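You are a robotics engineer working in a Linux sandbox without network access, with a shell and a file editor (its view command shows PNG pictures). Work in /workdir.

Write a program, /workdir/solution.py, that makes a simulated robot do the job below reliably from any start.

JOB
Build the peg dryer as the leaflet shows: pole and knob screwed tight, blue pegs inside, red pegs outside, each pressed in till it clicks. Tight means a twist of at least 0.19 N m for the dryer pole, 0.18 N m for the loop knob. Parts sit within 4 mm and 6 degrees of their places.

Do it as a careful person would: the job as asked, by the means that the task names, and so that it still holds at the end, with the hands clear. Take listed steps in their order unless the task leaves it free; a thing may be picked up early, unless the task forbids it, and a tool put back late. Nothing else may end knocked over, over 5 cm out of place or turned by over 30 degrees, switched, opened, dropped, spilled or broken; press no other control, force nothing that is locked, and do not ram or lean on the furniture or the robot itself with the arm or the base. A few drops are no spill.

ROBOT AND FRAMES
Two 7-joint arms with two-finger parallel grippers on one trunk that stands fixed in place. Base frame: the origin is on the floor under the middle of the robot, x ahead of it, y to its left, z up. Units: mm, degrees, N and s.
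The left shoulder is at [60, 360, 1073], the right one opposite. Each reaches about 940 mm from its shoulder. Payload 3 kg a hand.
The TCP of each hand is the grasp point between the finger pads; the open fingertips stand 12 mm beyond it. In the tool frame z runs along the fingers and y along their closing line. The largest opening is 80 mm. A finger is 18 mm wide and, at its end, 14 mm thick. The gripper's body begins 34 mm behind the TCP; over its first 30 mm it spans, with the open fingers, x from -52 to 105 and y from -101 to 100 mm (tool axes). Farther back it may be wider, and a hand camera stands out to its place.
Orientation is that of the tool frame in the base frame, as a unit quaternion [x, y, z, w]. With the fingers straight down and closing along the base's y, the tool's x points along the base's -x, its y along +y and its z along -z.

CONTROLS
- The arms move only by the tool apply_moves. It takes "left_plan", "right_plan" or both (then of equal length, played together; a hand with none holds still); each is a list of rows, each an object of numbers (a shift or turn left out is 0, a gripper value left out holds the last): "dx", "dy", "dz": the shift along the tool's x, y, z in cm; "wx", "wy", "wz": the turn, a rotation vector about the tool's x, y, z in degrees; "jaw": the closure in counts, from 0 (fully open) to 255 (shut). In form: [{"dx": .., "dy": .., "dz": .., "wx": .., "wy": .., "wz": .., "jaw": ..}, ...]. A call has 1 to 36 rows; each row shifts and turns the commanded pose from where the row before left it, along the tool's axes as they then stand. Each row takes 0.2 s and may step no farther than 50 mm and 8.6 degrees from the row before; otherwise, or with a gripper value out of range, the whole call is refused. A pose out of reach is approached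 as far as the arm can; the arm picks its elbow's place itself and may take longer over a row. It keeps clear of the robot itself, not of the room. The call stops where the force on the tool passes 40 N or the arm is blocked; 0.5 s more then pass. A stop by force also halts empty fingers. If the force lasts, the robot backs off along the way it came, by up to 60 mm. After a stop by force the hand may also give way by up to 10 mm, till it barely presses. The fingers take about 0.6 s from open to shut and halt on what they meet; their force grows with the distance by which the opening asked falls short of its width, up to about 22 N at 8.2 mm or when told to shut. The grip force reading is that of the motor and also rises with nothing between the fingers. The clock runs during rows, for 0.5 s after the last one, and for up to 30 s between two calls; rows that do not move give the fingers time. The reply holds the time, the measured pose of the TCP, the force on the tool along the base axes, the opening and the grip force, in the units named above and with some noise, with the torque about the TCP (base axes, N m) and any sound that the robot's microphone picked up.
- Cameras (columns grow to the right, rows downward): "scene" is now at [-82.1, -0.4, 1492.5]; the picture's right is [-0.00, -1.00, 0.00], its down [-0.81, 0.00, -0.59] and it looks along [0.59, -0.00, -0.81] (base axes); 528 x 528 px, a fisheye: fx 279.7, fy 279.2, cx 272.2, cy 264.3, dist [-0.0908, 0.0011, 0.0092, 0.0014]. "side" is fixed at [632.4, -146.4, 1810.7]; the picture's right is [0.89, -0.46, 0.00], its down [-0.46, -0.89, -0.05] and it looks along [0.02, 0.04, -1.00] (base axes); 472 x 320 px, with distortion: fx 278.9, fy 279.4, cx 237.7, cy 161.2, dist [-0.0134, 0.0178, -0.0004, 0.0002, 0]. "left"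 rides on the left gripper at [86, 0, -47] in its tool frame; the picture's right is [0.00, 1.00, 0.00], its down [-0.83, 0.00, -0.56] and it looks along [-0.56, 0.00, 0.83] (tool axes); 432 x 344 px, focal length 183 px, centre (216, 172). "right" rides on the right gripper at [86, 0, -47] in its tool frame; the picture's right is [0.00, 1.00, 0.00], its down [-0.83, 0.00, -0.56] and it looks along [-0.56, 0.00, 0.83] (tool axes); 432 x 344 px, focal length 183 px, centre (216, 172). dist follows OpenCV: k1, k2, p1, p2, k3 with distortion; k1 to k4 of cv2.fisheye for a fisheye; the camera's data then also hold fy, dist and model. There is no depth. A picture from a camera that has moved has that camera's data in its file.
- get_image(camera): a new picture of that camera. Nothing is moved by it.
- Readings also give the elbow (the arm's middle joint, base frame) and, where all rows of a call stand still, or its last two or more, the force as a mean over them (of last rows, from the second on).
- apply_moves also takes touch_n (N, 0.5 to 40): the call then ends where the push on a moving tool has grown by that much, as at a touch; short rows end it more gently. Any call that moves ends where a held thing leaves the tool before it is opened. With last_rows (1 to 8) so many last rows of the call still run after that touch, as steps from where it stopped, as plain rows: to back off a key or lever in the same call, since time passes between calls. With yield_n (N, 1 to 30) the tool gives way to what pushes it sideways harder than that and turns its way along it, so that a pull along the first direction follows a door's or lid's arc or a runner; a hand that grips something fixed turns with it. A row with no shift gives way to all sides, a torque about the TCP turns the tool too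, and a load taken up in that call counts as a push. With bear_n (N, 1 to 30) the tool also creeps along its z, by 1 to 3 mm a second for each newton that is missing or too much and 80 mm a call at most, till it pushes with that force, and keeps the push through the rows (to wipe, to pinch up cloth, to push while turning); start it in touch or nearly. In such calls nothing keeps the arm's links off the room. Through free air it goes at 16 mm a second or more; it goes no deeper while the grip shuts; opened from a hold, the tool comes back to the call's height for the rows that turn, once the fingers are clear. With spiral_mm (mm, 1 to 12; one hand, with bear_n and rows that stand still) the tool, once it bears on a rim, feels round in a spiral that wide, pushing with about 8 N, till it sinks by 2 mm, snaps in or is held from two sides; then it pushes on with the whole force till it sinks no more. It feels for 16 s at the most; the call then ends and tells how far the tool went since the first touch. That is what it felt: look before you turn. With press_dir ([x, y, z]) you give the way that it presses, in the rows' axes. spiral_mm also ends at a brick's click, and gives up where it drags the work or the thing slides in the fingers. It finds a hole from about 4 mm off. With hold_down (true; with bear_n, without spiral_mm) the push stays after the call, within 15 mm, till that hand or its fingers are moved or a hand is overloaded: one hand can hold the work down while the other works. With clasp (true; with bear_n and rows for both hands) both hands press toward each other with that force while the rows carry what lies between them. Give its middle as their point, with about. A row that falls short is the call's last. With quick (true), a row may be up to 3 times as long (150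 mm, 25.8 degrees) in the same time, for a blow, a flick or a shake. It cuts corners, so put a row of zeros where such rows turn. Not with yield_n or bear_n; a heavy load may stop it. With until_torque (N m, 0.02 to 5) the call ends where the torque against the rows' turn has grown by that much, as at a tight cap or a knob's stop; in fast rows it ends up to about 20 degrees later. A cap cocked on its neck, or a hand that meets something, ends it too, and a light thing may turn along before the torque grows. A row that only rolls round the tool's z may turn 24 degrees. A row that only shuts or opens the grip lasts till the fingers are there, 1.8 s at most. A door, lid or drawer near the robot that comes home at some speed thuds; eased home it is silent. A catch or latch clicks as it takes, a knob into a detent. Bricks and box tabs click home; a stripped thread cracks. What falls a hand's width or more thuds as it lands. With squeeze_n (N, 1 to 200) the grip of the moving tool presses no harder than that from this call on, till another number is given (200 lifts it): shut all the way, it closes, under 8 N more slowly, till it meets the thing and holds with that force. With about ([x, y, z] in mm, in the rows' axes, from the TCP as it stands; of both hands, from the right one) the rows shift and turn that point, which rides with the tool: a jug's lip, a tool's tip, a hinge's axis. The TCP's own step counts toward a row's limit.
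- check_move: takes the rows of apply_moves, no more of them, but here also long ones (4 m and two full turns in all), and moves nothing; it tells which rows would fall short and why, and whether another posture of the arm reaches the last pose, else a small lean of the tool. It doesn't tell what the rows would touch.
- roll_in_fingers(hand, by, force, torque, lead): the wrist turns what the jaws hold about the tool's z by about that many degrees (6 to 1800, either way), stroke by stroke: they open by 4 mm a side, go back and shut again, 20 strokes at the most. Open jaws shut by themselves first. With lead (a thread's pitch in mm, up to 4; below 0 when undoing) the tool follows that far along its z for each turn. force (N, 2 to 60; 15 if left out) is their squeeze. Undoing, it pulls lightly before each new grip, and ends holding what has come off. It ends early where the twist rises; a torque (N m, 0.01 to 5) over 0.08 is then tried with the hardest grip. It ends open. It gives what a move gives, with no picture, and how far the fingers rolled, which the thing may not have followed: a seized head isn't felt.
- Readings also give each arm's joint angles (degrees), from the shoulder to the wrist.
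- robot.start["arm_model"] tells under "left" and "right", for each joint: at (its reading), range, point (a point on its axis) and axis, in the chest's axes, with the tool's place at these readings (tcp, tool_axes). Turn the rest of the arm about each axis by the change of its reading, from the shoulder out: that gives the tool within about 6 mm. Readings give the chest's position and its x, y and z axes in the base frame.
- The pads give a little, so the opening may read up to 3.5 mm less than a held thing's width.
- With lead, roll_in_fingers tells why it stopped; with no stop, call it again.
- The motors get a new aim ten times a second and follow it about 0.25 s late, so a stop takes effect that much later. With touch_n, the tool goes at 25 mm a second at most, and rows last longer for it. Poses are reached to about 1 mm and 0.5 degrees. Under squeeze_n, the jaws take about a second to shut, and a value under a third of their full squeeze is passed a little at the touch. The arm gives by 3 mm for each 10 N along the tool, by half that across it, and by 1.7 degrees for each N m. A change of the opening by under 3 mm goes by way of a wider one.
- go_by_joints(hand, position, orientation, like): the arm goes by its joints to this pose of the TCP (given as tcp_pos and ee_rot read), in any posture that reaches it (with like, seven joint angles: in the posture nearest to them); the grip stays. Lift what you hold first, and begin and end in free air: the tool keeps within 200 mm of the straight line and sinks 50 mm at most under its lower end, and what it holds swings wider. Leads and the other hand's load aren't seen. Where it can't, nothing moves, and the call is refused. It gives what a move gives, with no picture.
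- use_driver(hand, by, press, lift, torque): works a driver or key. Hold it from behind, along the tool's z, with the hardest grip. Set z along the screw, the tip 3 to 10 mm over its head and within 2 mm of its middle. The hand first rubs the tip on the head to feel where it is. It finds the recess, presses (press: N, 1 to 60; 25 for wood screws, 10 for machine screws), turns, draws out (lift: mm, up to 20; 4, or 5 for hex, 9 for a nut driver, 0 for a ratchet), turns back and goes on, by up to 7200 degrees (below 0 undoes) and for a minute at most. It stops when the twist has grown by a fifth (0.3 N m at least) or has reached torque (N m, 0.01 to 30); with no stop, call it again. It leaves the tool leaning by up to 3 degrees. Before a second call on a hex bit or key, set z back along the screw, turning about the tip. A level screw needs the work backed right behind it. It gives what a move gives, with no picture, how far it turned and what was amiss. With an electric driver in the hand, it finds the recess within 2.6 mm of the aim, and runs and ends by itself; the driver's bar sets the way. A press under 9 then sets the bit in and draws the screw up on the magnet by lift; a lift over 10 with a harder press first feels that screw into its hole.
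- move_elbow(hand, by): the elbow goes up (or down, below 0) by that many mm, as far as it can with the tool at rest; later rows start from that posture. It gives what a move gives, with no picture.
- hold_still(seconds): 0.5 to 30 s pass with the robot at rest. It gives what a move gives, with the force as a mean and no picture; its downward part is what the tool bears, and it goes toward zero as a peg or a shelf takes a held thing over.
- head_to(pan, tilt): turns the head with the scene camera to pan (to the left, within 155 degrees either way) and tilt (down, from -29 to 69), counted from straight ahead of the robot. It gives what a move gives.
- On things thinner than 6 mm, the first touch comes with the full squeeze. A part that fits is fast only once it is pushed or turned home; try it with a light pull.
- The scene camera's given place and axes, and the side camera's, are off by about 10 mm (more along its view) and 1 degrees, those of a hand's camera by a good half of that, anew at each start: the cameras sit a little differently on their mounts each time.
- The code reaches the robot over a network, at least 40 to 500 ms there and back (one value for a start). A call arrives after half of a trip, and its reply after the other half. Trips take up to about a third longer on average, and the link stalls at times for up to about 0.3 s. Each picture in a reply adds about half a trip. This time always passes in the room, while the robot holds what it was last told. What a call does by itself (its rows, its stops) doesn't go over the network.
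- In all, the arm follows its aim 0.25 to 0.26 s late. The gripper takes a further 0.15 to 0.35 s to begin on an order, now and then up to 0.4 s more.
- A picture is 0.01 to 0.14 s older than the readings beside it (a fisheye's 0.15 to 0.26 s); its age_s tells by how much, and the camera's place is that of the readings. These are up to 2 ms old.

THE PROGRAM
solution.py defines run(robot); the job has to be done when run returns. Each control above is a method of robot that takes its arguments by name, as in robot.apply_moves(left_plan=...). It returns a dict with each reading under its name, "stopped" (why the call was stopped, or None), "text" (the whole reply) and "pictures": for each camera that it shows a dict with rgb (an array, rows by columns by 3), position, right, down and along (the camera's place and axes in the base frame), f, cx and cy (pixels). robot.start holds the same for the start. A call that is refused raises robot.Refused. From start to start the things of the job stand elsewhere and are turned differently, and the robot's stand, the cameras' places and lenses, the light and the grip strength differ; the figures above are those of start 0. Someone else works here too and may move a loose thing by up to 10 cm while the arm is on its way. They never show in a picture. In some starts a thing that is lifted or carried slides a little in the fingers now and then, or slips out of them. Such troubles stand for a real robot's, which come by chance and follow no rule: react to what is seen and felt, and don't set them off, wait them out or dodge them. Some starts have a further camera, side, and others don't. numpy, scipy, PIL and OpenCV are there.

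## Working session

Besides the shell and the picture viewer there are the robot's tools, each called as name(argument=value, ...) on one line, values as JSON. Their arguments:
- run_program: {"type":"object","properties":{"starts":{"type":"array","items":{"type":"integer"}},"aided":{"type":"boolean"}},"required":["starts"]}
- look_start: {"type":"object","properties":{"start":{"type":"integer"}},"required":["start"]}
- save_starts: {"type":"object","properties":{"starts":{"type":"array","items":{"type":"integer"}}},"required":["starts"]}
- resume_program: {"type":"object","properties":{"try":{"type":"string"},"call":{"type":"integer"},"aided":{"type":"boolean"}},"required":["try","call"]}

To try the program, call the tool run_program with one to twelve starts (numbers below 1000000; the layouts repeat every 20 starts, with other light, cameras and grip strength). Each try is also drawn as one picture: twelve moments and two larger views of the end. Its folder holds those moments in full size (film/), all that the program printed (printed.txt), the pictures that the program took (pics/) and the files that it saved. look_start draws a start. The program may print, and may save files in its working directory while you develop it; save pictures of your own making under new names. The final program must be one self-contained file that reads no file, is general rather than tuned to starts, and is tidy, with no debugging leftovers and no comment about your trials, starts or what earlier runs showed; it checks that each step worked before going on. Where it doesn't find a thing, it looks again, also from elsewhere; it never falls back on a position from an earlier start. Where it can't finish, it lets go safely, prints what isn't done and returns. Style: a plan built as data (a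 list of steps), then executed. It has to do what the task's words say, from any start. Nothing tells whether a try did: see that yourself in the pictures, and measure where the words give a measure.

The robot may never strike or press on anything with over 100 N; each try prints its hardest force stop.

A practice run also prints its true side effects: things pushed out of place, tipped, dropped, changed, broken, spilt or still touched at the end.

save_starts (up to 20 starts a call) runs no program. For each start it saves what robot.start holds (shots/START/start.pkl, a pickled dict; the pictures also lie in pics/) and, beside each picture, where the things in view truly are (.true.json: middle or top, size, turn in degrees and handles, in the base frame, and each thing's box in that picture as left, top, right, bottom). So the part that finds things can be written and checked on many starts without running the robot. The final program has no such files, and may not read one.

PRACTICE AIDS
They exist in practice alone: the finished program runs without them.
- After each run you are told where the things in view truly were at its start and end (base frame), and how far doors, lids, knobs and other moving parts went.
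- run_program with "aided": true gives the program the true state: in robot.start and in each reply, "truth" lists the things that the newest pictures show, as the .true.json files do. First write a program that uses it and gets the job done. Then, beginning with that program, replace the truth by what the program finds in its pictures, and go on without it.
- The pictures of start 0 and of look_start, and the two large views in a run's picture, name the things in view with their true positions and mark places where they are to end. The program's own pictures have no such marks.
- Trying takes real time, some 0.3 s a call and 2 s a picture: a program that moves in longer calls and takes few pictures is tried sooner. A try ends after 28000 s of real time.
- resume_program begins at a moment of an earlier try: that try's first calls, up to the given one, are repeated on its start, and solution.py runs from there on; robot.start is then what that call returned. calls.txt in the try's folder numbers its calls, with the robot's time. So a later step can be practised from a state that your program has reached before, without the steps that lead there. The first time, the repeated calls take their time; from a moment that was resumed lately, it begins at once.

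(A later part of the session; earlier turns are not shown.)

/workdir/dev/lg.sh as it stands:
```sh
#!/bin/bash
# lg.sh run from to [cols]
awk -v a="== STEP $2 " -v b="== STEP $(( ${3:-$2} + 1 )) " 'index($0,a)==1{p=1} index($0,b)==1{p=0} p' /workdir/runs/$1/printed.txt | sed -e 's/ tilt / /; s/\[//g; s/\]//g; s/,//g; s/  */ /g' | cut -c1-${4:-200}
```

```bash
cd /workdir; dev/lg.sh 021_start8 4 4 220 | head -60
```

```text
== STEP 4 lay the dish on the foot (call 48 t 121 cpu 29)
 plan 0.1s dish 815. -240. 758. 0 right cost 0 width 4 yaw 195 lean 0
 #49 t125 R7 800.0 -174.4 826.5 yaw -165 0.1 F 0.4 0.2 1.0 T -0.04 0.0 0.01 w 25.3 q7 -176 sw -10 
 #50 look right
 locate dish moved 0.13 scores 1.0 1.0 supports 0.95 0.95 815.29 -239.8 748.94 0. (est-true 0.3 0.2 0.1 0)
 #51 t130 R16 798.4 -175.1 765.6 yaw -165 0.2 F -0.1 -0.2 -0.3 T 0.01 -0.04 0.01 w 25.3 q7 -177 sw -9 
 #52 look right
 locate dish moved 0.29 scores 0.98 0.98 supports 0.94 0.94 815.42 -239.74 749.2 0. (est-true 0.4 0.3 0.3 0)
 #53 t133 R5 798.2 -173.6 775.6 yaw -165 0.1 F 0.6 1.1 -0.3 T 0.06 0.0 -0.02 w 1.4 q7 -177 sw -8 
 #54 t134 R3 798.2 -173.7 765.8 yaw -165 0.2 F -1.3 -0.8 0.8 T -0.01 -0.09 0.0 w 1.4 q7 -177 sw -8 
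lay the dish on the foot: the fingers missed the dish
 #55 t138 R10 797.9 -174.0 805.1 yaw -165 0.1 F 0.8 0.1 0.8 T 0.05 0.0 0.0 w 15.7 q7 -177 sw -9 
 #56 t144 R28 640.7 -24.3 878.7 yaw -16 0.2 F -0.6 -0.3 0.3 T 0.05 0.0 -0.01 w 79.3 q7 32 sw 20 
 #57 look right
 #58 t146 RELBOW 640.7 -24.2 878.6 yaw -16 0.2 F 0.4 0.3 -0.8 T -0.01 0.01 0.01 w 79.3 q7 36 sw 14 >> right hand out of reach approached as far as the arm can: row 1
 #59 t150 R15 649.5 -67.2 872.4 yaw 74 9.8 F 0.3 -0.4 -0.7 T 0.02 0.01 0.01 w 79.3 q7 -58 sw 1 
 #60 look right
 #61 t155 R16 681.3 -31.7 877.9 yaw 174 0.5 F 0.6 -0.7 0.3 T 0.01 0.0 -0.02 w 79.3 q7 -139 sw -10 
 #62 look right
 dryer 0.1s table 748.70 {'foot': 0.94} ft660.7 -29.2 (est-true -0.3 -0.2 -0.3 0) YAWS foot -89.0 hub -89.0 pole -89.0 knob -89.0
 dryer 0.1s table 748.70 {'foot': 0.94} ft660.7 -29.2 (est-true -0.3 -0.2 -0.3 0) YAWS foot -89.0 hub -89.0 pole -89.0 knob -89.0
 #63 t162 R25 539.5 -170.2 1027.9 yaw 0 8.1 F -1.0 0.2 -0.7 T -0.01 0.04 -0.01 w 79.3 q7 25 sw -1 
 #64 look right
 #65 t165 R6 540.5 -341.2 1028.2 yaw 0 8.0 F 0.0 0.2 0.2 T -0.02 -0.01 0.06 w 79.3 q7 6 sw -4 
 #66 look right
 search dish 0.6s '1.00@816-238757' '1.00@816-238757' '1.00@820-240757' '1.00@820-240757'
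 #67 t169 R10 812.3 -236.6 844.8 yaw -56 0.2 F 0.1 -0.1 0.2 T 0.01 -0.03 -0.04 w 79.3 q7 59 sw 14 
 #68 look right
 #69 t173 R11 803.2 -240.4 843.5 yaw 9 4.8 F 0.2 -0.6 0.4 T -0.01 -0.01 -0.01 w 79.3 q7 -3 sw 4 
 #70 look right
 #71 t177 R12 807.8 -263.0 840.3 yaw 74 14.9 F -0.7 -0.5 -0.3 T 0.0 0.0 -0.04 w 79.3 q7 -73 sw -13 
 #72 look right
 #73 t183 R18 819.2 -241.0 845.4 yaw 154 0.2 F 0.1 -0.5 0.9 T 0.02 -0.04 0.02 w 79.3 q7 -136 sw -22 
 #74 look right
 search dish 0.5s '0.99@816-238757' '0.99@816-238757' '0.99@816-238757' '0.99@816-238757' '0.99@818-238757' '0.99@818-238757' '0.99@818-238757'
 polish 0.91 level dish 818. -238. 758. 0 (est-true 0. -0.3 0.2 tilt 0)
 polish 0.91 free dish 818. -238. 758. 0 (est-true 0. -0.3 0.2 tilt 0)
 polish 0.92 level dish 818. -238. 758. 0 (est-true 0. -0.3 0.2 tilt 0)
 polish 0.92 free dish 818. -238. 758. 0 (est-true 0. -0.3 0.2 tilt 0)
 polish 0.92 level dish 818. -238. 758. 0 (est-true 0. -0.3 0.2 tilt 0)
 polish 0.92 free dish 818. -238. 758. 0 (est-true 0. -0.3 0.2 tilt 0)
 polish 0.92 level dish 818. -238. 758. 0 (est-true 0. -0.3 0.2 tilt 0)
 polish 0.92 free dish 818. -238. 758. 0 (est-true 0. -0.3 0.2 tilt 0)
 polish 0.92 level dish 818. -238. 758. 0 (est-true 0. -0.3 0.2 tilt 0)
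 polish 0.92 free dish 818. -238. 758. 0 (est-true 0. -0.3 0.2 tilt 0)
 polish 0.92 level dish 818. -238. 758. 0 (est-true 0. -0.3 0.2 tilt 0)
 polish 0.92 free dish 818. -238. 758. 0 (est-true 0. -0.3 0.2 tilt 0)
 polish 0.92 level dish 818. -238. 758. 0 (est-true 0. -0.3 0.2 tilt 0)
 polish 0.92 free dish 818. -238. 758. 0 (est-true 0. -0.3 0.2 tilt 0)
 polish 0.92 level dish 818. -238. 758. 0 (est-true 0. -0.3 0.2 tilt 0)
 polish 0.92 free dish 818. -238. 758. 0 (est-true 0. -0.3 0.2 tilt 0)
 identify 5.4s missing 0 dish 818. -238. 758. 0
 plan 0.1s dish 818. -238. 758. 0 right cost 0 width 4 yaw 150 lean 0
 #75 t191 R4 783.5 -295.4 827.4 yaw 150 0.3 F 0.6 0.2 0.6 T -0.01 -0.03 -0.01 w 25.2 q7 -134 sw -18 
 #76 look right
 locate dish moved 0.17 scores 1.0 1.0 supports 0.92 0.92 818.12 -238.34 748.94 -0.31 (est-true 0.1 -0.3 0.1 0)
 #77 t196 R16 783.2 -296.9 764.9 yaw 150 0.3 F 0.1 -0.3 0.1 T -0.01 0.03 -0.01 w 25.2 q7 -133 sw -19 
 #78 look right
 locate dish moved 0.46 scores 0.98 0.98 supports 0.9 0.92 818.18 -238.79 749.04 -0.31 (est-true 0.2 -0.8 0.2 0)
 #79 t199 R5 783.8 -297.9 774.6 yaw 150 0.3 F -0.4 0.0 -0.7 T -0.04 -0.01 0.03 w 1.8 q7 -133 sw -20 
```

```bash
cd /workdir; dev/lg.sh 021_start8 10 10 200 | grep -v 'look left' | cut -c1-190
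```

```text
== STEP 10 put arm 1 in (call 146 t 381 cpu 45)
 plan 0.7s arm 543. -26. 766. 0 left cost 110 width 22 yaw -90 lean 0
 #147 t387 L17 542.0 -63.2 845.5 yaw -115 0.1 F -0.3 0.8 -0.1 T 0.01 0.03 -0.02 w 51.5 q7 -66 sw 9 
put arm 1 in: the arm is no longer where it was
 #149 t391 L10 542.2 -62.5 884.2 yaw -115 0.1 F -0.3 0.1 -1.2 T -0.02 0.01 -0.01 w 65.7 q7 -67 sw 8 
 #150 t396 L20 641.0 -34.3 1027.4 yaw 12 0.2 F 0.1 0.1 0.3 T -0.03 0.0 0.01 w 79.5 q7 45 sw -4 
 #152 t400 L15 653.9 8.9 1020.9 yaw -78 10.1 F -0.5 -0.3 -0.2 T -0.01 0.02 0.02 w 79.5 q7 -51 sw 4 
 #154 t405 L16 683.4 -29.6 1026.5 yaw -178 0.1 F -0.1 0.2 -0.5 T 0.04 -0.02 -0.01 w 79.5 q7 -139 sw 15 
 dryer 0.3s table 749.05 {'foot': 0.91 'dish': 0.86 'pole': 0.88 'hub': 0.96} ft662.4 -30.6 pe662.4 -30.7 hb662.8 -30.7 911.1 -27.5 0.2 (est-true 0.4 0.3 -0.3 0) YAWS foot -89.0 hub -117.0 p
 dryer 0.3s table 748.99 {'foot': 0.91 'dish': 0.86 'pole': 0.87 'hub': 0.96} ft662.4 -30.6 pe662.4 -30.7 hb662.8 -30.7 911.1 -27.5 0.2 (est-true 0.4 0.3 -0.3 0) YAWS foot -89.0 hub -117.0 p
 #156 t413 L25 539.4 170.4 1029.9 yaw 0 8.1 F -1.0 -0.4 -0.3 T -0.03 0.01 -0.01 w 79.5 q7 25 sw -0 
 #158 t416 L6 539.1 341.1 1028.6 yaw 0 8.1 F 0.0 0.2 0.4 T 0.01 0.04 0.01 w 79.5 q7 4 sw 2 
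 search arm 93.1s '0.98@810265763' '0.98@810266763' '0.98@810266763' '0.98@810266763' '0.98@718264759' '0.98@810266763' '0.95@791263779'
 #160 t449 L11 808.3 262.0 847.6 yaw 58 0.1 F 0.5 -0.3 -0.4 T -0.02 0.01 0.03 w 79.5 q7 61 sw -8 
 #162 t453 L11 798.5 267.6 848.0 yaw -7 4.8 F 0.3 0.4 0.6 T 0.03 0.02 -0.01 w 79.5 q7 1 sw 2 
 #164 t457 L12 801.3 289.7 844.1 yaw -72 14.7 F -0.7 -0.1 0.3 T -0.01 -0.01 0.0 w 79.5 q7 -69 sw 17 
 #166 t462 L14 812.9 267.8 848.2 yaw -152 0.3 F -0.1 -0.2 0.1 T 0.01 -0.02 -0.01 w 79.5 q7 -134 sw 26 
 search arm 39.6s '0.98@805265763' '0.97@804265763' '0.97@804264763' '0.97@805265763' '0.95@804265763' '0.94@804265763' '0.94@805265763'
 polish 0.97 level arm 804. 265. 766. 0 (est-true -0.1 -0. 0.4 tilt 0)
 polish 0.97 free arm 804. 265. 767. 0 (est-true -0.1 -0. 0.5 tilt 0)
 polish 0.97 level arm 804. 265. 766. 0 (est-true -0.1 -0. 0.4 tilt 0)
 polish 0.97 free arm 804. 265. 767. 0 (est-true -0.1 -0. 0.5 tilt 0)
 polish 0.97 level arm 804. 265. 766. 0 (est-true -0.1 -0. 0.4 tilt 0)
 polish 0.97 free arm 804. 265. 767. 0 (est-true -0.1 -0. 0.5 tilt 0)
 polish 0.97 level arm 804. 265. 766. 0 (est-true -0.1 -0. 0.4 tilt 0)
 polish 0.97 free arm 804. 265. 767. 0 (est-true -0.1 -0. 0.5 tilt 0)
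 polish 0.91 level arm 804. 265. 766. 0 (est-true -0.1 -0. 0.4 tilt 0)
 polish 0.92 free arm 804. 265. 767. 0 (est-true -0.1 -0. 0.5 tilt 0)
 polish 0.91 level arm 804. 265. 766. 0 (est-true -0.1 -0. 0.4 tilt 0)
 polish 0.92 free arm 804. 265. 767. 0 (est-true -0.1 -0. 0.5 tilt 0)
 polish 0.91 level arm 804. 265. 766. 0 (est-true -0.1 -0. 0.4 tilt 0)
 polish 0.92 free arm 804. 265. 767. 0 (est-true -0.1 -0. 0.5 tilt 0)
 polish 0.91 level arm 804. 265. 766. 0 (est-true -0.1 -0. 0.4 tilt 0)
 polish 0.92 free arm 804. 265. 767. 0 (est-true -0.1 -0. 0.5 tilt 0)
 identify 45.9s missing 0 arm 804. 265. 766. 0
 plan 0.1s arm 700. 263. 766. 0 left cost 0 width 22 yaw -89 lean 0
 #168 t496 L10 699.9 300.7 844.8 yaw -88 0.0 F -0.3 -0.3 -0.8 T 0.02 -0.01 0.05 w 38.5 q7 -73 sw 12 
 locate arm moved 0.33 scores 1.0 1.0 supports 1.0 1.0 698.63 317.52 751.92 -88.66 (est-true -0.1 0.5 0.4 0)
 #170 t500 L15 699.4 299.4 784.8 yaw -88 0.0 F -0.1 -0.2 -0.4 T 0.03 -0.02 0.0 w 38.5 q7 -71 sw 13 
 locate arm moved 0.21 scores 1.0 1.0 supports 0.96 0.96 698.71 317.34 751.85 -88.64 (est-true 0. 0.4 0.3 0)
 #172 t503 L5 699.2 299.6 794.3 yaw -88 0.2 F 0.5 -0.5 -0.7 T 0.01 0.02 0.02 w 21.1 q7 -72 sw 13 
!!!! INJECTED DROP arm row 6 at 697.44 166.16 910.69
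 #173 t506 L9 697.7 138.6 921.8 yaw -61 0.1 F 1.1 0.3 -0.1 T 0.05 0.04 0.02 w 33.1 q7 -34 sw 10 
 #174 t508 L1 697.7 139.0 921.7 yaw -61 0.1 F -0.3 0.1 -0.1 T 0.0 0.0 -0.02 w 0.0 q7 -34 sw 10 
put arm 1 in: the part slipped out of the fingers
 #175 t511 L10 697.5 140.4 962.2 yaw -61 0.1 F -0.2 -0.2 0.4 T 0.01 0.01 0.0 w 13.8 q7 -35 sw 9 
 #176 t515 L11 640.4 -35.1 1027.8 yaw 12 0.1 F 0.0 0.3 0.0 T -0.01 -0.02 0.01 w 79.8 q7 49 sw 5 
 #178 t519 L15 653.9 8.2 1021.0 yaw -78 9.9 F -0.4 1.1 -0.6 T -0.01 0.0 0.02 w 79.8 q7 -46 sw 11 
 #180 t524 L16 683.6 -29.5 1027.1 yaw -178 0.2 F 0.6 -0.2 -0.6 T 0.0 0.0 0.01 w 79.8 q7 -135 sw 27 
 dryer 0.5s table 748.90 {'foot': 0.92 'dish': 0.84 'pole': 0.87 'hub': 0.96} ft662.2 -30.6 pe662.2 -30.7 hb662.6 -30.7 911.1 -27.5 0.2 (est-true 0.2 0.3 -0.4 0) YAWS foot -89.0 hub -117.0 p
 dryer 0.5s table 748.86 {'foot': 0.92 'dish': 0.84 'pole': 0.87 'hub': 0.96} ft662.2 -30.6 pe662.2 -30.7 hb662.6 -30.7 911.1 -27.5 0.1 (est-true 0.2 0.3 -0.5 0) YAWS foot -89.0 hub -117.0 p
 #182 t532 L25 540.0 169.6 1029.0 yaw 0 7.9 F -0.4 -0.3 0.2 T -0.01 0.01 -0.02 w 79.8 q7 23 sw -3 
 #184 t535 L6 539.9 341.2 1027.3 yaw 0 7.9 F -0.2 -0.4 0.2 T 0.01 0.01 -0.02 w 79.8 q7 1 sw -2 
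 search arm 158.6s '0.89@843267789' '0.89@843267789' '0.89@842266789' '0.88@796265789' '0.88@796265789' '0.88@786264783' '0.88@786264783'
 #186 t568 L11 840.4 265.6 875.0 yaw 58 0.3 F 0.5 0.1 1.2 T -0.01 0.04 -0.01 w 79.8 q7 66 sw 4 
 #188 t572 L11 831.6 269.1 874.9 yaw -7 5.2 F -0.5 0.2 0.0 T -0.03 0.01 0.0 w 79.8 q7 7 sw 13 
 #190 t576 L12 834.6 291.7 871.0 yaw -72 14.9 F 0.3 0.7 -0.1 T 0.01 -0.02 -0.04 w 79.8 q7 -64 sw 30 
 #192 t581 L14 846.5 269.0 875.3 yaw -152 0.2 F 0.0 -0.4 0.3 T 0.0 0.0 0.01 w 79.8 q7 -134 sw 37 
 search arm 46.2s '0.63@851265793' '0.61@851264793' '0.59@881258763' '0.59@852264793' '0.58@803269793' '0.58@851271793' '0.58@752268793'
 polish 0.86 free arm 856. 266. 784. 180 (est-true -0. 0.3 17.6 tilt 0)
 polish 0.68 free arm 855. 266. 782. 179 (est-true -1. 0.2 15.9 tilt 0)
 polish 0.47 level arm 882. 258. 763. 180 (est-true 26.4 -8.4 -2.6 tilt 0)
 polish 0.51 free arm 875. 254. 753. 156 (est-true 19.4 -11.9 -12.6 tilt 0)
 polish 0.70 free arm 856. 266. 784. 180 (est-true -0.1 0.3 17.7 tilt 0)
 polish 0.85 free arm 804. 265. 784. 179 (est-true 0.1 0. 17.9 tilt 0)
 polish 0.90 free arm 856. 266. 784. 179 (est-true -0.2 0.3 17.7 tilt 0)
 polish 0.72 free arm 752. 264. 784. 179 (est-true -0. -0.1 17.7 tilt 0)
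 polish 0.41 level arm 803. 273. 793. 180 (est-true -0.7 8.4 27.2 tilt 0)
 polish 0.87 free arm 804. 265. 784. 179 (est-true -0.1 0.2 17.7 tilt 0)
 identify 50.6s missing 0 arm 856. 266. 784. 179
 plan 0.0s arm 752. 264. 766. 0 left cost 0 width 22 yaw -89 lean 0
 #194 t615 L10 751.2 301.2 845.0 yaw -89 0.0 F 0.6 -0.5 -0.1 T -0.02 -0.01 0.03 w 38.2 q7 -69 sw 23 
 locate arm moved 0.49 scores 1.0 1.0 supports 0.97 0.97 750.4 319.03 751.95 -88.65 (est-true -0.3 0. 0.4 0)
 #196 t620 L16 750.7 300.4 784.2 yaw -89 0.2 F -0.2 -0.3 0.0 T -0.01 0.01 0.0 w 38.2 q7 -68 sw 23 
 locate arm moved 0.77 scores 0.95 0.95 supports 0.93 0.93 750.77 318.37 751.84 -88.68 (est-true 0. -0.6 0.3 0)
 #198 t623 L5 751.2 300.3 793.9 yaw -89 0.2 F 0.5 -0.9 0.4 T 0.01 0.01 -0.02 w 20.9 q7 -68 sw 23 
 #199 t624 LELBOW 751.2 299.2 794.3 yaw -89 0.0 F 0.9 -0.9 0.7 T 0.07 0.02 -0.01 w 20.9 q7 -80 sw 4 >> left hand out of reach approached as far as the arm can: row 1
 #200 t629 L18 694.6 -47.1 990.9 yaw -28 0.1 F -1.0 0.2 -0.4 T 0.01 0.03 -0.03 w 20.9 q7 5 sw 2 
 load True scores 0.9 0.9 supports 0.91 0.94 -0.56 0.17 -0.03 hold-anchor -0.13 0.08 -0.02 -0.04 0. -0.02 (est-true 0.4 -0.3 -0.2 0) 0.4s
 dryer 0.1s table 748.85 {'foot': 1.0 'dish': 0.58 'pole': 0.74 'hub': 0.91} ft662.2 -30.7 pe661.9 -30.6 hb662.5 -30.8 911.1 -27.5 0.3 (est-true -0.1 0.4 -0.5 0) YAWS foot -89.0 hub -117.0 p
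 #202 t635 L20 TOUCH 695.0 -46.8 948.2 yaw -27 0.1 F 0.2 0.0 1.2 T 0.02 0.02 0.03 w 20.9 q7 6 sw 1 
 lowered arm off 0.72 0.42 -0.27
 #203 t638 L8 694.2 -47.5 1008.7 yaw -27 0.1 F 0.1 0.4 0.4 T -0.02 0.0 0.0 w 37.9 q7 6 sw 1 
 dryer 0.2s table 748.86 {'foot': 0.98 'dish': 0.63 'pole': 0.83 'hub': 0.97 'arm': 0.96} ft662.3 -30.6 pe662. -30.5 hb662.2 -30.2 911.2 -27.7 2.8 (est-true 0. 0.5 -0.5 0) YAWS foot -89.0 hu
 seated arm 1 0.0 score 0.92 0. 0. 0. 0. 0. 0. (est-true -0.4 0.2 -0.9 6)
done: put arm 1 in
```

```bash
cd /workdir; dev/lg.sh 021_start8 1 1 200 | grep -v '^ #'; dev/lg.sh 021_start8 12 13 200 | grep -v 'look left' | grep -v 'polish 0.[4-7]' | grep -v ' dryer ' | uniq | cut -c1-170 | head -120
```

```text
== STEP 1 find the parts on the left (call 2 t 4 cpu 0)
 search hub 1.2s '1.00@613151761' '1.00@613151761' '1.00@613151761' '1.00@613151761' '0.55@612147761' '0.54@611148761' '0.54@612146761'
 search disc 0.2s '1.00@608246754' '1.00@608246754' '0.53@795-188754' '0.49@810-185754'
 search arm 8.1s '0.94@698268767' '0.94@698268767' '0.94@698268767' '0.94@751270767' '0.94@751270767' '0.94@751270767' '0.94@751270767'
 search knob 5.1s '0.98@608335771' '0.98@608336771' '0.98@609336771' '0.97@608335771' '0.97@608335771' '0.97@608336771' '0.94@608335771'
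 mount 3.0s -5.38 2.97 1.62 0.11 0. 0.05 rise -0.99 offset -0.61 -0.54 0.16 8 {'hub': 0.94 'disc': 0.88 'arm': 0.28 'knob': 0.91} 
 hub 615.82 145.78 749.01 1.34 (est-true -0.2 0.8 0. 0) 
 disc 613.46 240.75 748.99 -0. (est-true -0.5 0.8 0.5 0) 
 arm 698.89 317.71 752.07 -88.7 (est-true 0.1 -0.3 0.6 0) 
 arm 750.88 318.96 752.01 -88.7 (est-true 0.1 -0. 0.5 0) 
 arm 854.8 321.37 751.93 -88.72 (est-true 0. 0.4 0.4 0) 
 arm 542.62 -80.66 752.06 89.78 (est-true -157.2 -288.7 0.6 0) 
 knob 611.62 330.61 749.03 91.54 (est-true -0.4 0.6 0.5 0)
done: find the parts on the left
== STEP 12 put arm 3 in (call 214 t 663 cpu 403)
 plan 1.9s arm 856. 266. 784. 179 left cost 24 width 22 yaw 91 lean 15
 #215 t674 L36 838.8 286.6 855.0 yaw 68 13.4 F 1.1 -0.2 0.1 T 0.04 0.01 0.02 w 37.9 q7 60 sw -10 
 #216 t676 L5 854.7 310.8 842.1 yaw 91 14.6 F 0.4 0.8 0.7 T 0.0 -0.01 0.0 w 37.9 q7 81 sw -16 
 locate arm moved 0.36 scores 0.85 0.85 supports 0.85 0.85 854.25 320.94 798.58 -0.39 (est-true -0.3 0.1 17.7 0)
 #218 t681 L15 856.6 295.8 784.8 yaw 91 14.6 F -0.8 -0.3 -1.5 T -0.02 0.01 -0.01 w 37.9 q7 82 sw -18 
 locate arm moved 0.43 scores 0.84 0.84 supports 0.77 0.77 854.42 321.33 798.62 -0.39 (est-true -0.2 0.4 17.7 0)
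 #220 t684 L6 855.1 295.6 804.9 yaw 91 14.5 F -0.5 -0.1 -1.2 T -0.03 0.0 0.0 w 21.3 q7 82 sw -16 
 resting place 0.0s arm 693. 466. 773. 180 lean 15
 #221 t688 L12 691.9 496.0 804.0 yaw 90 15.0 F 0.5 -0.5 -0.8 T 0.02 0.01 0.03 w 21.3 q7 53 sw -14 
 load True scores 0.74 0.75 supports 0.72 0.74 0.08 0.59 0.65 hold-anchor 0.15 0.15 0.34 -0.23 0.46 0.3 (est-true -0.5 0.3 17.2 1) 0.5s
 #223 t692 L16 TOUCH 693.5 494.9 773.0 yaw 90 14.5 F 0.9 0.3 0.5 T 0.05 -0.01 0.01 w 21.3 q7 52 sw -14 
 lowered arm off 0.63 -0.27 -1.53
 #224 t695 L8 693.0 509.3 830.4 yaw 90 14.5 F 1.0 0.3 0.3 T 0.0 0.0 0.01 w 37.9 q7 54 sw -13 
 #225 t697 L6 691.9 461.2 848.2 yaw 74 0.3 F -0.3 -0.1 1.1 T 0.0 -0.03 0.0 w 79.8 q7 54 sw -14 
 #227 t701 L11 681.7 464.2 848.2 yaw 10 5.1 F -0.1 -0.3 0.3 T -0.02 0.0 0.02 w 79.8 q7 -5 sw -5 
 #229 t705 L12 679.1 486.9 844.4 yaw -56 15.2 F 0.3 0.2 -0.2 T 0.0 0.01 -0.01 w 79.8 q7 -80 sw 7 
 #231 t710 L14 695.5 469.0 848.1 yaw -136 0.1 F -0.2 0.0 -0.4 T -0.03 -0.02 -0.03 w 79.8 q7 -134 sw 14 
 search arm 15.7s '0.82@692463755' '0.82@691463755' '0.82@691463755' '0.82@691463755' '0.82@691463755' '0.82@691463755' '0.82@691463755'
 polish 0.95 free arm 693. 464. 751. 4 (est-true 0.4 0.3 0.1 tilt 4)
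 polish 0.85 free arm 693. 463. 768. 176 (est-true 0.1 -0.8 17.1 tilt 4)
 identify 21.1s missing 0 arm 693. 464. 751. 4
 plan 0.2s arm 693. 464. 751. 4 left cost 0 width 22 yaw -90 lean 4
 #233 t734 L9 693.2 495.3 831.6 yaw -90 4.1 F 1.3 -0.3 -0.1 T 0.02 0.0 0.01 w 37.6 q7 -91 sw 7 
 locate arm moved 0.17 scores 1.0 1.0 supports 0.98 0.98 693.65 520.07 740.43 -89.95 (est-true 0.5 0.2 -0. 4)
 #235 t739 L16 693.2 500.4 771.2 yaw -90 4.1 F 0.1 0.0 0.2 T -0.02 0.02 0.01 w 37.6 q7 -90 sw 7 
 locate arm moved 0.44 scores 0.99 0.99 supports 0.94 0.94 693.51 519.73 740.2 -89.88 (est-true 0.4 -0.2 -0.2 4)
 #237 t742 L5 693.2 500.4 780.9 yaw -90 4.1 F 0.4 -0.1 0.2 T 0.01 0.01 0.04 w 21.1 q7 -90 sw 7 
 #238 t745 L21 TOUCH 688.7 358.3 839.3 yaw -48 3.0 F -0.7 -1.3 1.2 T 0.04 -0.09 0.03 w 0.0 q7 -41 sw 3 >> stopped in row 7 (left hand): the held thing left the tool; the 
put arm 3 in: the part slipped out of the fingers
 #239 t748 L10 689.6 357.6 878.6 yaw -48 3.2 F 0.3 -0.2 0.6 T 0.02 0.02 0.0 w 14.0 q7 -42 sw 2 
 #240 t752 L12 640.8 -32.6 1027.2 yaw 12 0.0 F -0.3 0.1 -0.3 T 0.02 -0.01 -0.02 w 80.1 q7 47 sw 3 
 #242 t756 L15 652.2 8.1 1020.6 yaw -78 9.7 F 0.6 1.1 0.2 T 0.01 -0.02 0.03 w 80.1 q7 -48 sw 8 
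 #244 t761 L16 681.7 -29.9 1026.1 yaw -178 0.2 F -0.7 -0.1 0.1 T 0.04 0.0 0.02 w 80.1 q7 -136 sw 22 
 #246 t769 L25 539.8 170.5 1028.2 yaw -0 7.9 F 0.6 -0.9 0.2 T 0.03 0.02 0.0 w 80.1 q7 23 sw -2 
 #248 t772 L6 540.3 339.9 1031.1 yaw -0 7.9 F -0.2 0.8 -0.5 T -0.06 -0.02 0.02 w 80.1 q7 2 sw -1 
 search arm 114.6s '0.93@707431759' '0.93@707431759' '0.92@691424762' '0.92@691424762' '0.92@691425762' '0.90@698427755' '0.90@698426755'
 #250 t806 L12 705.7 428.7 843.9 yaw 71 0.1 F -0.2 0.0 -0.3 T 0.02 -0.01 0.02 w 80.1 q7 63 sw -4 
 #252 t810 L11 694.8 431.1 843.6 yaw 6 5.2 F -0.3 -0.3 0.2 T 0.0 0.02 0.0 w 80.1 q7 4 sw 4 
 #254 t814 L12 693.3 454.6 839.6 yaw -59 15.0 F 0.5 -0.2 0.1 T 0.02 -0.02 0.01 w 80.1 q7 -69 sw 18 
 #256 t816 LELBOW 693.3 454.2 839.7 yaw -59 15.0 F -0.4 1.2 1.0 T 0.0 -0.04 -0.01 w 80.1 q7 -73 sw 14 >> left hand out of reach approached as far as the arm can: row 1
 #257 t820 L14 710.8 434.4 844.2 yaw -139 0.1 F 1.0 -0.9 -0.6 T 0.03 0.02 -0.01 w 80.1 q7 -129 sw 20 
 search arm 13.2s '0.80@699429762' '0.78@698426755' '0.78@698426755' '0.78@696428755' '0.78@696428755' '0.78@700429762' '0.78@700429762'
 polish 0.85 free arm 699. 427. 768. 176 (est-true 0.3 -0.7 16.8 tilt 4)
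 polish 0.95 free arm 699. 428. 751. 4 (est-true 0.1 0.5 -0.1 tilt 4)
 polish 0.85 free arm 699. 427. 768. 176 (est-true 0.3 -0.7 16.8 tilt 4)
 identify 16.9s missing 0 arm 699. 428. 751. 4
 plan 0.3s arm 699. 428. 751. 4 left cost 0 width 22 yaw -77 lean 4
 #259 t839 LELBOW 710.8 434.3 844.5 yaw -139 0.0 F -0.3 -0.8 -0.3 T 0.01 0.02 -0.02 w 80.1 q7 -134 sw 14 >> left hand out of reach approached as far as the arm can: row 1
 #260 t843 L11 691.1 458.2 831.3 yaw -77 4.2 F 0.5 0.9 -0.1 T -0.02 0.02 -0.02 w 38.0 q7 -77 sw 5 
 locate arm moved 0.26 scores 1.0 1.0 supports 0.99 0.99 686.46 483.19 740.34 -77.02 (est-true -0.1 0.7 -0.2 4)
 #262 t847 L15 690.1 463.2 771.4 yaw -77 4.3 F -0.1 -0.1 0.3 T 0.02 0.0 0.01 w 38.0 q7 -76 sw 5 
 locate arm moved 0.62 scores 1.0 1.0 supports 0.96 0.96 686.55 482.6 740.17 -76.97 (est-true 0.1 0.1 -0.4 4)
 #264 t850 L5 691.3 463.1 780.8 yaw -77 4.3 F 0.1 -0.5 0.3 T -0.01 -0.01 0.01 w 21.0 q7 -76 sw 5 
 #265 t856 L20 679.8 1.3 990.1 yaw 60 0.3 F 0.7 0.1 -0.1 T -0.01 0.0 -0.01 w 20.9 q7 87 sw -5 
 load True scores 0.84 0.84 supports 0.92 0.91 0.02 -0.04 0.02 hold-anchor -0.04 0.05 -0.01 0.2 0.02 -0.81 (est-true -0.4 0.4 0. 0) 0.4s
 #267 t861 L20 TOUCH 681.0 0.5 948.5 yaw 60 0.3 F -0.6 0.8 1.4 T 0.0 0.0 -0.03 w 20.9 q7 86 sw -6 
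 lowered arm off 1.23 -0.31 0.12
 #268 t864 L8 680.8 0.3 1009.0 yaw 60 0.3 F 0.3 0.0 0.1 T 0.02 0.02 -0.01 w 38.2 q7 87 sw -7 
 seated arm 3 0.0 score 0.94 0. 0. 0. 0. 0. 0. (est-true -0.1 0.5 -0.3 3)
done: put arm 3 in
== STEP 13 put arm 4 in (call 269 t 864 cpu 564)
 plan 0.4s arm 856. 266. 766. 0 left cost 12 width 22 yaw -89 lean 15
 #270 t871 L24 853.6 318.7 844.4 yaw -89 15.0 F -0.5 0.4 0.2 T 0.02 0.04 0.0 w 38.2 q7 -90 sw 14 
put arm 4 in: the arm is no longer where it was
 #272 t875 L9 854.4 329.7 883.5 yaw -89 15.0 F 0.1 0.0 -0.1 T 0.0 -0.01 0.01 w 52.1 q7 -90 sw 13 
 #273 t880 L18 640.1 -33.5 1027.4 yaw 12 0.1 F -0.1 0.2 0.4 T 0.02 0.01 0.02 w 80.1 q7 47 sw 1 
 #275 t884 L15 655.0 8.0 1022.2 yaw -78 9.8 F -0.1 -1.2 -0.7 T -0.02 0.03 -0.02 w 80.1 q7 -48 sw 8 
 #277 t889 L16 683.9 -28.5 1025.8 yaw -178 0.3 F -0.3 -0.3 0.0 T -0.01 0.02 0.01 w 80.1 q7 -137 sw 22 
 #279 t898 L25 540.4 169.2 1028.9 yaw -0 8.1 F -0.1 0.1 -0.2 T -0.02 0.0 0.03 w 80.1 q7 24 sw -1 
 #281 t901 L6 540.2 341.0 1030.2 yaw -0 8.1 F -0.1 0.2 -0.7 T -0.01 0.01 0.01 w 80.1 q7 3 sw -1 
 search arm 99.9s '0.78@714168755' '0.77@722-179762' '0.74@749-203755' '0.49@695-58809' '0.41@751-200759' '0.40@74717952' '0.38@756-25949'
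 #283 t934 L9 686.3 175.3 861.4 yaw -16 4.7 F -0.8 0.2 0.1 T -0.03 0.03 -0.04 w 80.1 q7 3 sw 4 
 #285 t938 L12 709.7 193.8 835.8 yaw -81 15.2 F -1.1 -0.7 0.6 T 0.01 0.02 -0.01 w 80.1 q7 -70 sw 18 
 #287 t943 L14 766.3 186.2 913.8 yaw -161 0.3 F 0.1 -0.5 -0.2 T 0.02 0.0 0.02 w 80.1 q7 -134 sw 27 
 search arm 15.6s '0.96@708168762' '0.95@710167762' '0.95@709167762' '0.95@709167762' '0.94@708168762' '0.94@709168762' '0.83@708168762'
 polish 0.92 level arm 710. 168. 763. 180 (est-true -0.6 0.5 0.5 tilt 180)
 polish 0.93 free arm 710. 169. 764. 180 (est-true -0.6 0.5 0.5 tilt 180)
 polish 0.92 level arm 710. 168. 763. 180 (est-true -0.6 0.5 0.5 tilt 180)
 polish 0.93 free arm 710. 169. 764. 180 (est-true -0.6 0.5 0.6 tilt 180)
 polish 0.92 level arm 710. 168. 763. 180 (est-true -0.6 0.5 0.5 tilt 180)
 polish 0.93 free arm 710. 169. 764. 180 (est-true -0.6 0.5 0.6 tilt 180)
 polish 0.92 level arm 710. 168. 763. 180 (est-true -0.6 0.5 0.5 tilt 180)
 polish 0.93 free arm 710. 169. 764. 180 (est-true -0.6 0.5 0.5 tilt 180)
 polish 0.92 level arm 710. 168. 763. 180 (est-true -0.6 0.5 0.5 tilt 180)
 polish 0.93 free arm 710. 169. 764. 180 (est-true -0.6 0.5 0.5 tilt 180)
 polish 0.92 level arm 710. 168. 763. 180 (est-true -0.6 0.5 0.5 tilt 180)
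 polish 0.93 free arm 710. 169. 764. 180 (est-true -0.6 0.5 0.5 tilt 180)
 polish 0.81 level arm 710. 168. 764. 180 (est-true -0.6 0.5 0.5 tilt 180)
 polish 0.82 free arm 710. 168. 764. 180 (est-true -0.6 0.5 0.6 tilt 180)
 identify 18.2s missing 0 arm 710. 168. 763. 180
 plan 0.7s arm 710. 168. 763. 180 left cost 12 width 22 yaw -201 lean 30
 #289 t964 LELBOW 765.9 185.7 913.5 yaw -161 0.4 F -0.6 -0.2 0.7 T 0.0 0.01 0.02 w 80.1 q7 -143 sw 8 >> left hand out of reach approached as far as the arm can: row 1
 #290 t968 L15 654.5 190.5 816.7 yaw 159 29.9 F -0.6 0.8 -0.2 T 0.02 0.02 -0.02 w 37.9 q7 -166 sw 5 
 locate arm moved 0.04 scores 1.0 1.0 supports 1.0 1.0 659.18 188.54 777.94 0.04 (est-true -0.6 0.5 0.5 180)
 #292 t972 L14 TOUCH 672.1 183.7 782.8 yaw 159 29.9 F 1.2 -0.4 0.3 T 0.0 0.01 0.03 w 37.9 q7 -165 sw 4 
put arm 4 in: the fingers met something on the way to the arm
 #293 t976 L10 654.2 190.5 817.7 yaw 159 29.9 F 0.4 -0.1 -1.0 T -0.02 -0.01 0.02 w 51.9 q7 -164 sw 5 
 #294 t984 L35 641.4 -34.1 1027.2 yaw 12 0.3 F 0.1 -0.7 0.0 T 0.02 -0.03 -0.04 w 79.9 q7 43 sw -6 
 #296 t988 L15 654.4 7.9 1022.0 yaw -78 10.0 F 0.1 1.0 -0.6 T -0.01 0.05 0.01 w 79.9 q7 -53 sw 1 
 #298 t993 L16 682.5 -29.9 1026.7 yaw -178 0.2 F 0.5 0.5 0.6 T 0.0 0.0 -0.01 w 79.9 q7 -141 sw 11 
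 plan 0.7s arm 710. 168. 763. 180 left cost 12 width 22 yaw -201 lean 30
 #300 t999 L12 654.8 191.0 818.0 yaw 159 30.2 F 0.7 -0.2 0.6 T 0.04 0.01 -0.01 w 37.6 q7 -168 sw 4 
 locate arm moved 0.16 scores 1.0 1.0 supports 1.0 1.0 659.12 188.4 777.97 0.04 (est-true -0.7 0.2 0.5 180)
 #302 t1003 L15 TOUCH 674.0 183.8 783.2 yaw 159 30.2 F 0.5 0.4 -0.3 T -0.01 -0.01 0.01 w 37.6 q7 -167 sw 4 
put arm 4 in: the fingers met something on the way to the arm
 #303 t1006 L10 655.2 190.5 817.1 yaw 159 30.2 F 0.4 -0.2 0.8 T 0.03 -0.05 0.04 w 52.0 q7 -166 sw 4 
 #304 t1014 L35 640.5 -35.1 1026.2 yaw 12 0.2 F -0.3 -1.6 0.6 T -0.04 -0.01 -0.01 w 79.6 q7 42 sw -7 
 #306 t1019 L15 653.2 8.6 1020.4 yaw -78 9.9 F -0.5 -0.6 0.6 T 0.02 0.03 -0.01 w 79.6 q7 -54 sw -0 
 #308 t1024 L16 683.1 -30.9 1026.6 yaw -178 0.2 F -0.3 0.0 0.0 T 0.02 -0.02 0.02 w 79.6 q7 -142 sw 10 
 plan 1.1s arm 710. 168. 764. 180 left cost 12 width 22 yaw -201 lean 30
 #310 t1031 L12 653.7 189.4 817.3 yaw 159 29.9 F 0.3 0.7 -0.5 T 0.03 0.0 -0.02 w 38.3 q7 -173 sw 4 
 locate arm moved 0.12 scores 1.0 1.0 supports 1.0 1.0 659.23 188.43 777.95 0.04 (est-true -0.6 0.4 0.5 180)
 #312 t1035 L16 TOUCH 674.0 182.5 781.9 yaw 159 29.9 F -0.1 0.7 0.0 T 0.02 0.01 -0.01 w 38.3 q7 -172 sw 5 
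put arm 4 in: the fingers met something on the way to the arm
 #313 t1038 L10 654.2 190.0 817.0 yaw 159 29.9 F -0.5 -0.3 -0.3 T -0.01 0.01 0.04 w 52.3 q7 -171 sw 4 
 #314 t1047 L35 642.0 -35.4 1027.4 yaw 12 0.3 F 0.0 0.2 -0.4 T -0.02 0.02 -0.02 w 80.1 q7 40 sw -12 
 #316 t1051 L15 654.1 8.0 1021.5 yaw -78 10.0 F -0.3 0.3 -0.3 T 0.06 0.03 0.05 w 80.1 q7 -55 sw -2 
 #318 t1056 L16 682.1 -29.5 1027.0 yaw -178 0.2 F 1.2 0.8 0.7 T 0.02 0.01 0.01 w 80.1 q7 -143 sw 6 
 plan 1.0s arm 710. 168. 763. 180 left cost 12 width 22 yaw -201 lean 30
```

View /workdir/runs/021_start8/film.png

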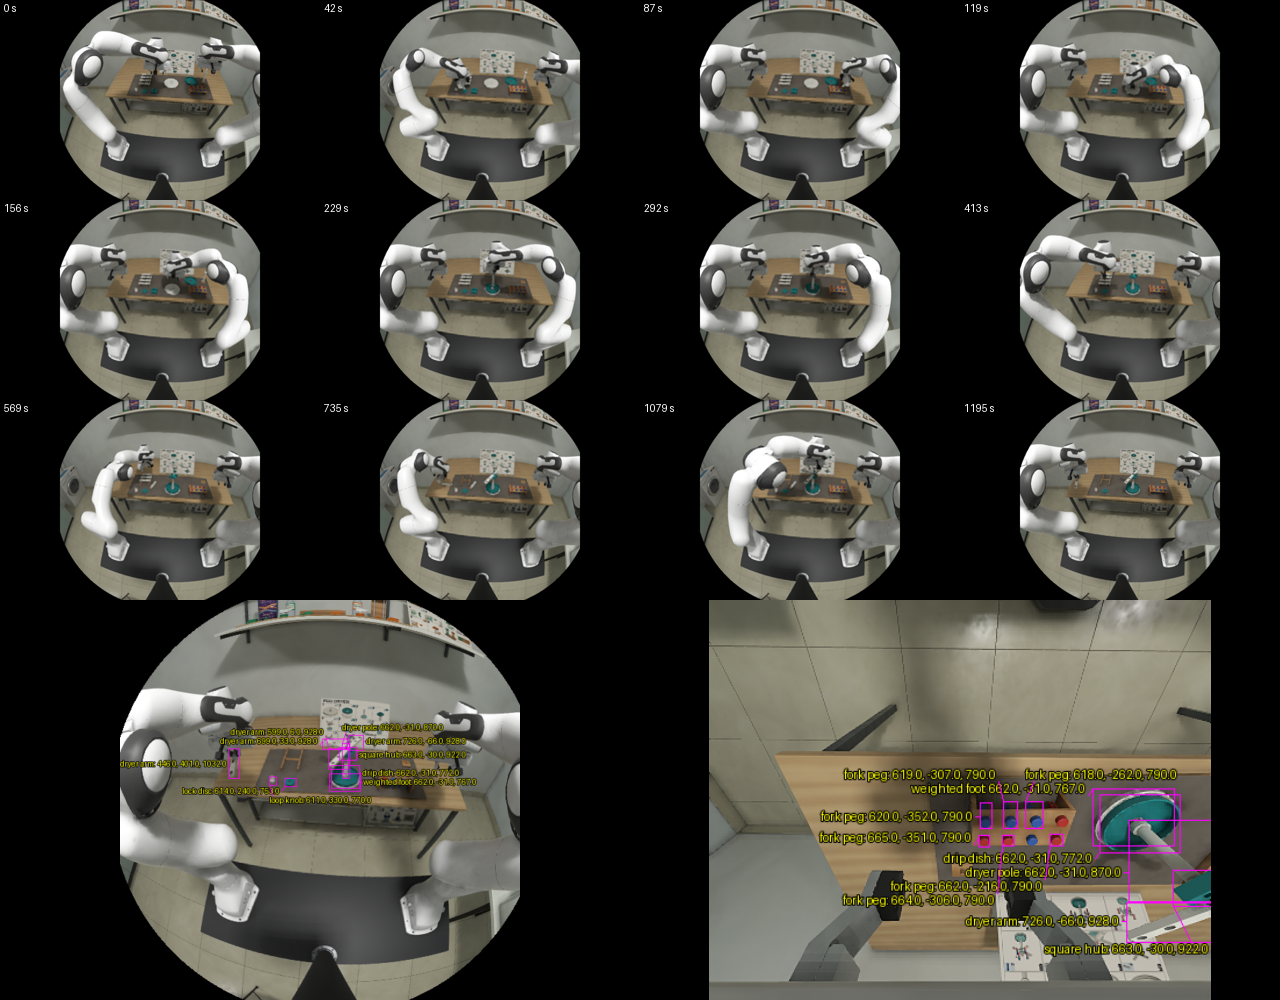

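```bash
cd /workdir; python3 dev/rep.py 021_start8 291 284 S=2 cols=2; dev/lg.sh 021_start9 12 12 200 | grep -v 'look left' | grep -v 'polish 0.[4-7]' | grep -v ' dryer ' | uniq | cut -c1-170 | sed -n '14,75p'
```

```text
 #204 t533 L7 795.5 269.7 843.9 yaw -89 15.2 F 0.0 0.0 -1.0 T 0.01 0.0 -0.03 w 39.9 q7 -83 sw -6 
 #205 t538 L22 811.6 260.0 851.5 yaw 58 0.1 F -0.6 -0.9 -0.6 T -0.01 0.01 0.04 w 80.1 q7 53 sw -28 
 #207 t542 L11 801.9 266.2 850.5 yaw -7 5.2 F -0.1 -0.9 -0.2 T -0.01 0.0 0.01 w 80.1 q7 -11 sw -19 
 #209 t545 L12 804.8 288.4 847.5 yaw -72 14.9 F -0.2 -0.1 0.8 T -0.03 -0.02 0.01 w 80.1 q7 -82 sw -3 
 #211 t549 L14 817.1 265.8 851.8 yaw -152 0.2 F -0.3 -0.2 -0.5 T 0.0 0.02 0.01 w 80.1 q7 -143 sw 4 
 search arm 32.3s '0.99@811263764' '0.99@811263764' '0.99@812263764' '0.99@812263764' '0.99@811263764' '0.98@812264764' '0.98@811263764'
 polish 0.96 level arm 811. 264. 766. 0 (est-true 0.1 0.7 0.5 tilt 0)
 polish 0.96 free arm 811. 264. 767. 0 (est-true 0.1 0.7 0.6 tilt 0)
 polish 0.96 level arm 811. 264. 766. 0 (est-true 0.1 0.7 0.5 tilt 0)
 polish 0.96 free arm 811. 264. 767. 0 (est-true 0.1 0.7 0.6 tilt 0)
 polish 0.96 level arm 811. 264. 766. 0 (est-true 0.1 0.7 0.5 tilt 0)
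 polish 0.96 free arm 811. 264. 767. 0 (est-true 0.1 0.7 0.6 tilt 0)
 polish 0.96 level arm 811. 264. 766. 0 (est-true 0.1 0.7 0.5 tilt 0)
 polish 0.96 free arm 811. 264. 767. 0 (est-true 0.1 0.7 0.6 tilt 0)
 polish 0.96 level arm 811. 264. 766. 0 (est-true 0.1 0.7 0.5 tilt 0)
 polish 0.96 free arm 811. 264. 767. 0 (est-true 0.1 0.7 0.6 tilt 0)
 polish 0.96 level arm 811. 264. 766. 0 (est-true 0.1 0.7 0.5 tilt 0)
 polish 0.96 free arm 811. 264. 767. 0 (est-true 0.1 0.7 0.6 tilt 0)
 polish 0.96 level arm 811. 264. 766. 0 (est-true 0.1 0.7 0.5 tilt 0)
 polish 0.96 free arm 811. 264. 767. 0 (est-true 0.1 0.7 0.6 tilt 0)
 polish 0.96 level arm 811. 264. 766. 0 (est-true 0.1 0.7 0.5 tilt 0)
 polish 0.96 free arm 811. 264. 767. 0 (est-true 0.1 0.7 0.6 tilt 0)
 identify 38.7s missing 0 arm 811. 264. 766. 0
 plan 0.1s arm 811. 264. 766. 0 left cost 0 width 22 yaw -90 lean 0
 #213 t582 L10 811.6 300.3 844.1 yaw -90 0.1 F -0.2 -0.4 0.6 T 0.01 0.0 -0.03 w 37.6 q7 -88 sw -4 
 locate arm moved 0.32 scores 1.0 1.0 supports 0.99 0.99 811.07 319. 752.09 -89.84 (est-true 0.2 1. 0.5 0)
 #215 t587 L16 811.6 300.3 784.6 yaw -90 0.1 F -0.8 -1.0 -0.4 T -0.03 -0.02 0.01 w 37.6 q7 -88 sw -6 
 locate arm moved 0.18 scores 0.94 0.94 supports 0.93 0.93 810.98 318.85 752.05 -89.82 (est-true 0.2 0.8 0.4 0)
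 #217 t590 L5 811.5 300.4 793.3 yaw -90 0.2 F 0.9 0.2 -0.7 T 0.04 0.0 -0.02 w 21.2 q7 -88 sw -8 
!!!! INJECTED DROP arm row 6 at 760.93 190.8 873.1 
 #218 t592 L9 755.6 175.8 882.9 yaw -25 0.3 F -0.4 0.4 -0.9 T -0.03 -0.04 0.01 w 33.1 q7 -19 sw -14 
 #219 t594 L1 755.6 174.8 883.2 yaw -26 0.2 F 0.3 0.0 0.4 T 0.0 0.03 -0.02 w 0.0 q7 -19 sw -15 
put arm 3 in: the part slipped out of the fingers
 #220 t597 L10 754.4 174.9 922.6 yaw -26 0.2 F -0.4 -0.4 -0.6 T -0.01 -0.01 0.0 w 14.1 q7 -18 sw -15 
 #221 t599 L8 637.0 -32.0 1027.5 yaw 12 0.2 F -0.3 -0.3 0.4 T -0.04 -0.01 0.01 w 79.9 q7 39 sw -14 
 #223 t604 L15 648.6 9.3 1022.5 yaw -78 10.3 F -0.6 -1.2 0.4 T 0.0 -0.01 0.02 w 79.9 q7 -56 sw -5 
 #225 t608 L16 678.0 -28.7 1027.8 yaw -178 0.2 F 0.1 0.0 -0.2 T 0.0 -0.01 0.03 w 79.9 q7 -145 sw 3 
 #227 t616 L25 540.1 170.7 1029.5 yaw 0 7.9 F -1.1 0.3 0.6 T -0.01 0.01 -0.01 w 79.9 q7 26 sw 2 
 #229 t618 L6 541.2 339.1 1029.7 yaw 0 7.9 F -0.7 0.4 0.6 T 0.01 0.0 -0.01 w 79.9 q7 10 sw 7 
 search arm 119.5s '1.00@791166759' '1.00@792167759' '0.97@61058755' '0.94@716-208759' '0.86@61053763' '0.82@61053763' '0.82@61058773'
 #231 t651 L10 787.0 162.3 845.3 yaw 50 0.1 F 0.8 -0.5 0.4 T 0.0 0.02 -0.03 w 79.9 q7 56 sw -20 
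 #233 t655 L11 780.9 169.1 844.0 yaw -15 4.9 F -0.4 0.1 0.6 T 0.01 0.01 0.01 w 79.9 q7 -5 sw -9 
 #235 t659 L12 787.3 192.0 841.3 yaw -80 14.7 F 0.2 0.1 -0.9 T 0.05 0.0 -0.02 w 79.9 q7 -77 sw 6 
 #237 t663 L14 796.1 168.2 845.1 yaw -160 0.2 F -0.4 0.5 -0.1 T 0.01 0.0 0.0 w 79.9 q7 -138 sw 15 
 search arm 22.8s '0.96@790168759' '0.95@791168759' '0.95@791167759' '0.94@791166759' '0.83@795183759' '0.83@795183759' '0.83@795183759'
 polish 0.94 level arm 792. 168. 760. 90 (est-true -0.1 0.6 0.1 tilt 90)
 polish 0.94 free arm 792. 168. 760. 90 (est-true -0.1 0.6 0.1 tilt 90)
 polish 0.94 level arm 792. 168. 760. 90 (est-true -0.1 0.6 0.1 tilt 90)
 polish 0.94 free arm 792. 168. 760. 90 (est-true -0.1 0.6 0.1 tilt 90)
 polish 0.94 level arm 792. 168. 760. 90 (est-true -0.1 0.6 0.1 tilt 90)
 polish 0.94 free arm 792. 168. 760. 90 (est-true -0.1 0.6 0.1 tilt 90)
 polish 0.94 level arm 792. 168. 760. 90 (est-true -0.1 0.6 0.1 tilt 90)
 polish 0.94 free arm 792. 168. 760. 90 (est-true -0.1 0.6 0.1 tilt 90)
 polish 0.84 level arm 795. 184. 760. 90 (est-true 3.4 17.2 0.1 tilt 90)
 polish 0.84 free arm 795. 184. 760. 90 (est-true 3.4 17.2 0.1 tilt 90)
 polish 0.84 level arm 795. 184. 760. 90 (est-true 3.4 17.2 0.1 tilt 90)
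 polish 0.84 free arm 795. 184. 760. 90 (est-true 3.4 17.2 0.1 tilt 90)
 polish 0.84 level arm 795. 184. 760. 90 (est-true 3.4 17.2 0.1 tilt 90)
 polish 0.84 free arm 795. 184. 760. 90 (est-true 3.4 17.2 0.1 tilt 90)
 polish 0.84 level arm 795. 184. 760. 90 (est-true 3.4 17.2 0.1 tilt 90)
 polish 0.83 free arm 795. 184. 760. 90 (est-true 3.4 17.2 0.1 tilt 90)
 identify 26.1s missing 0 arm 792. 168. 760. 90
```

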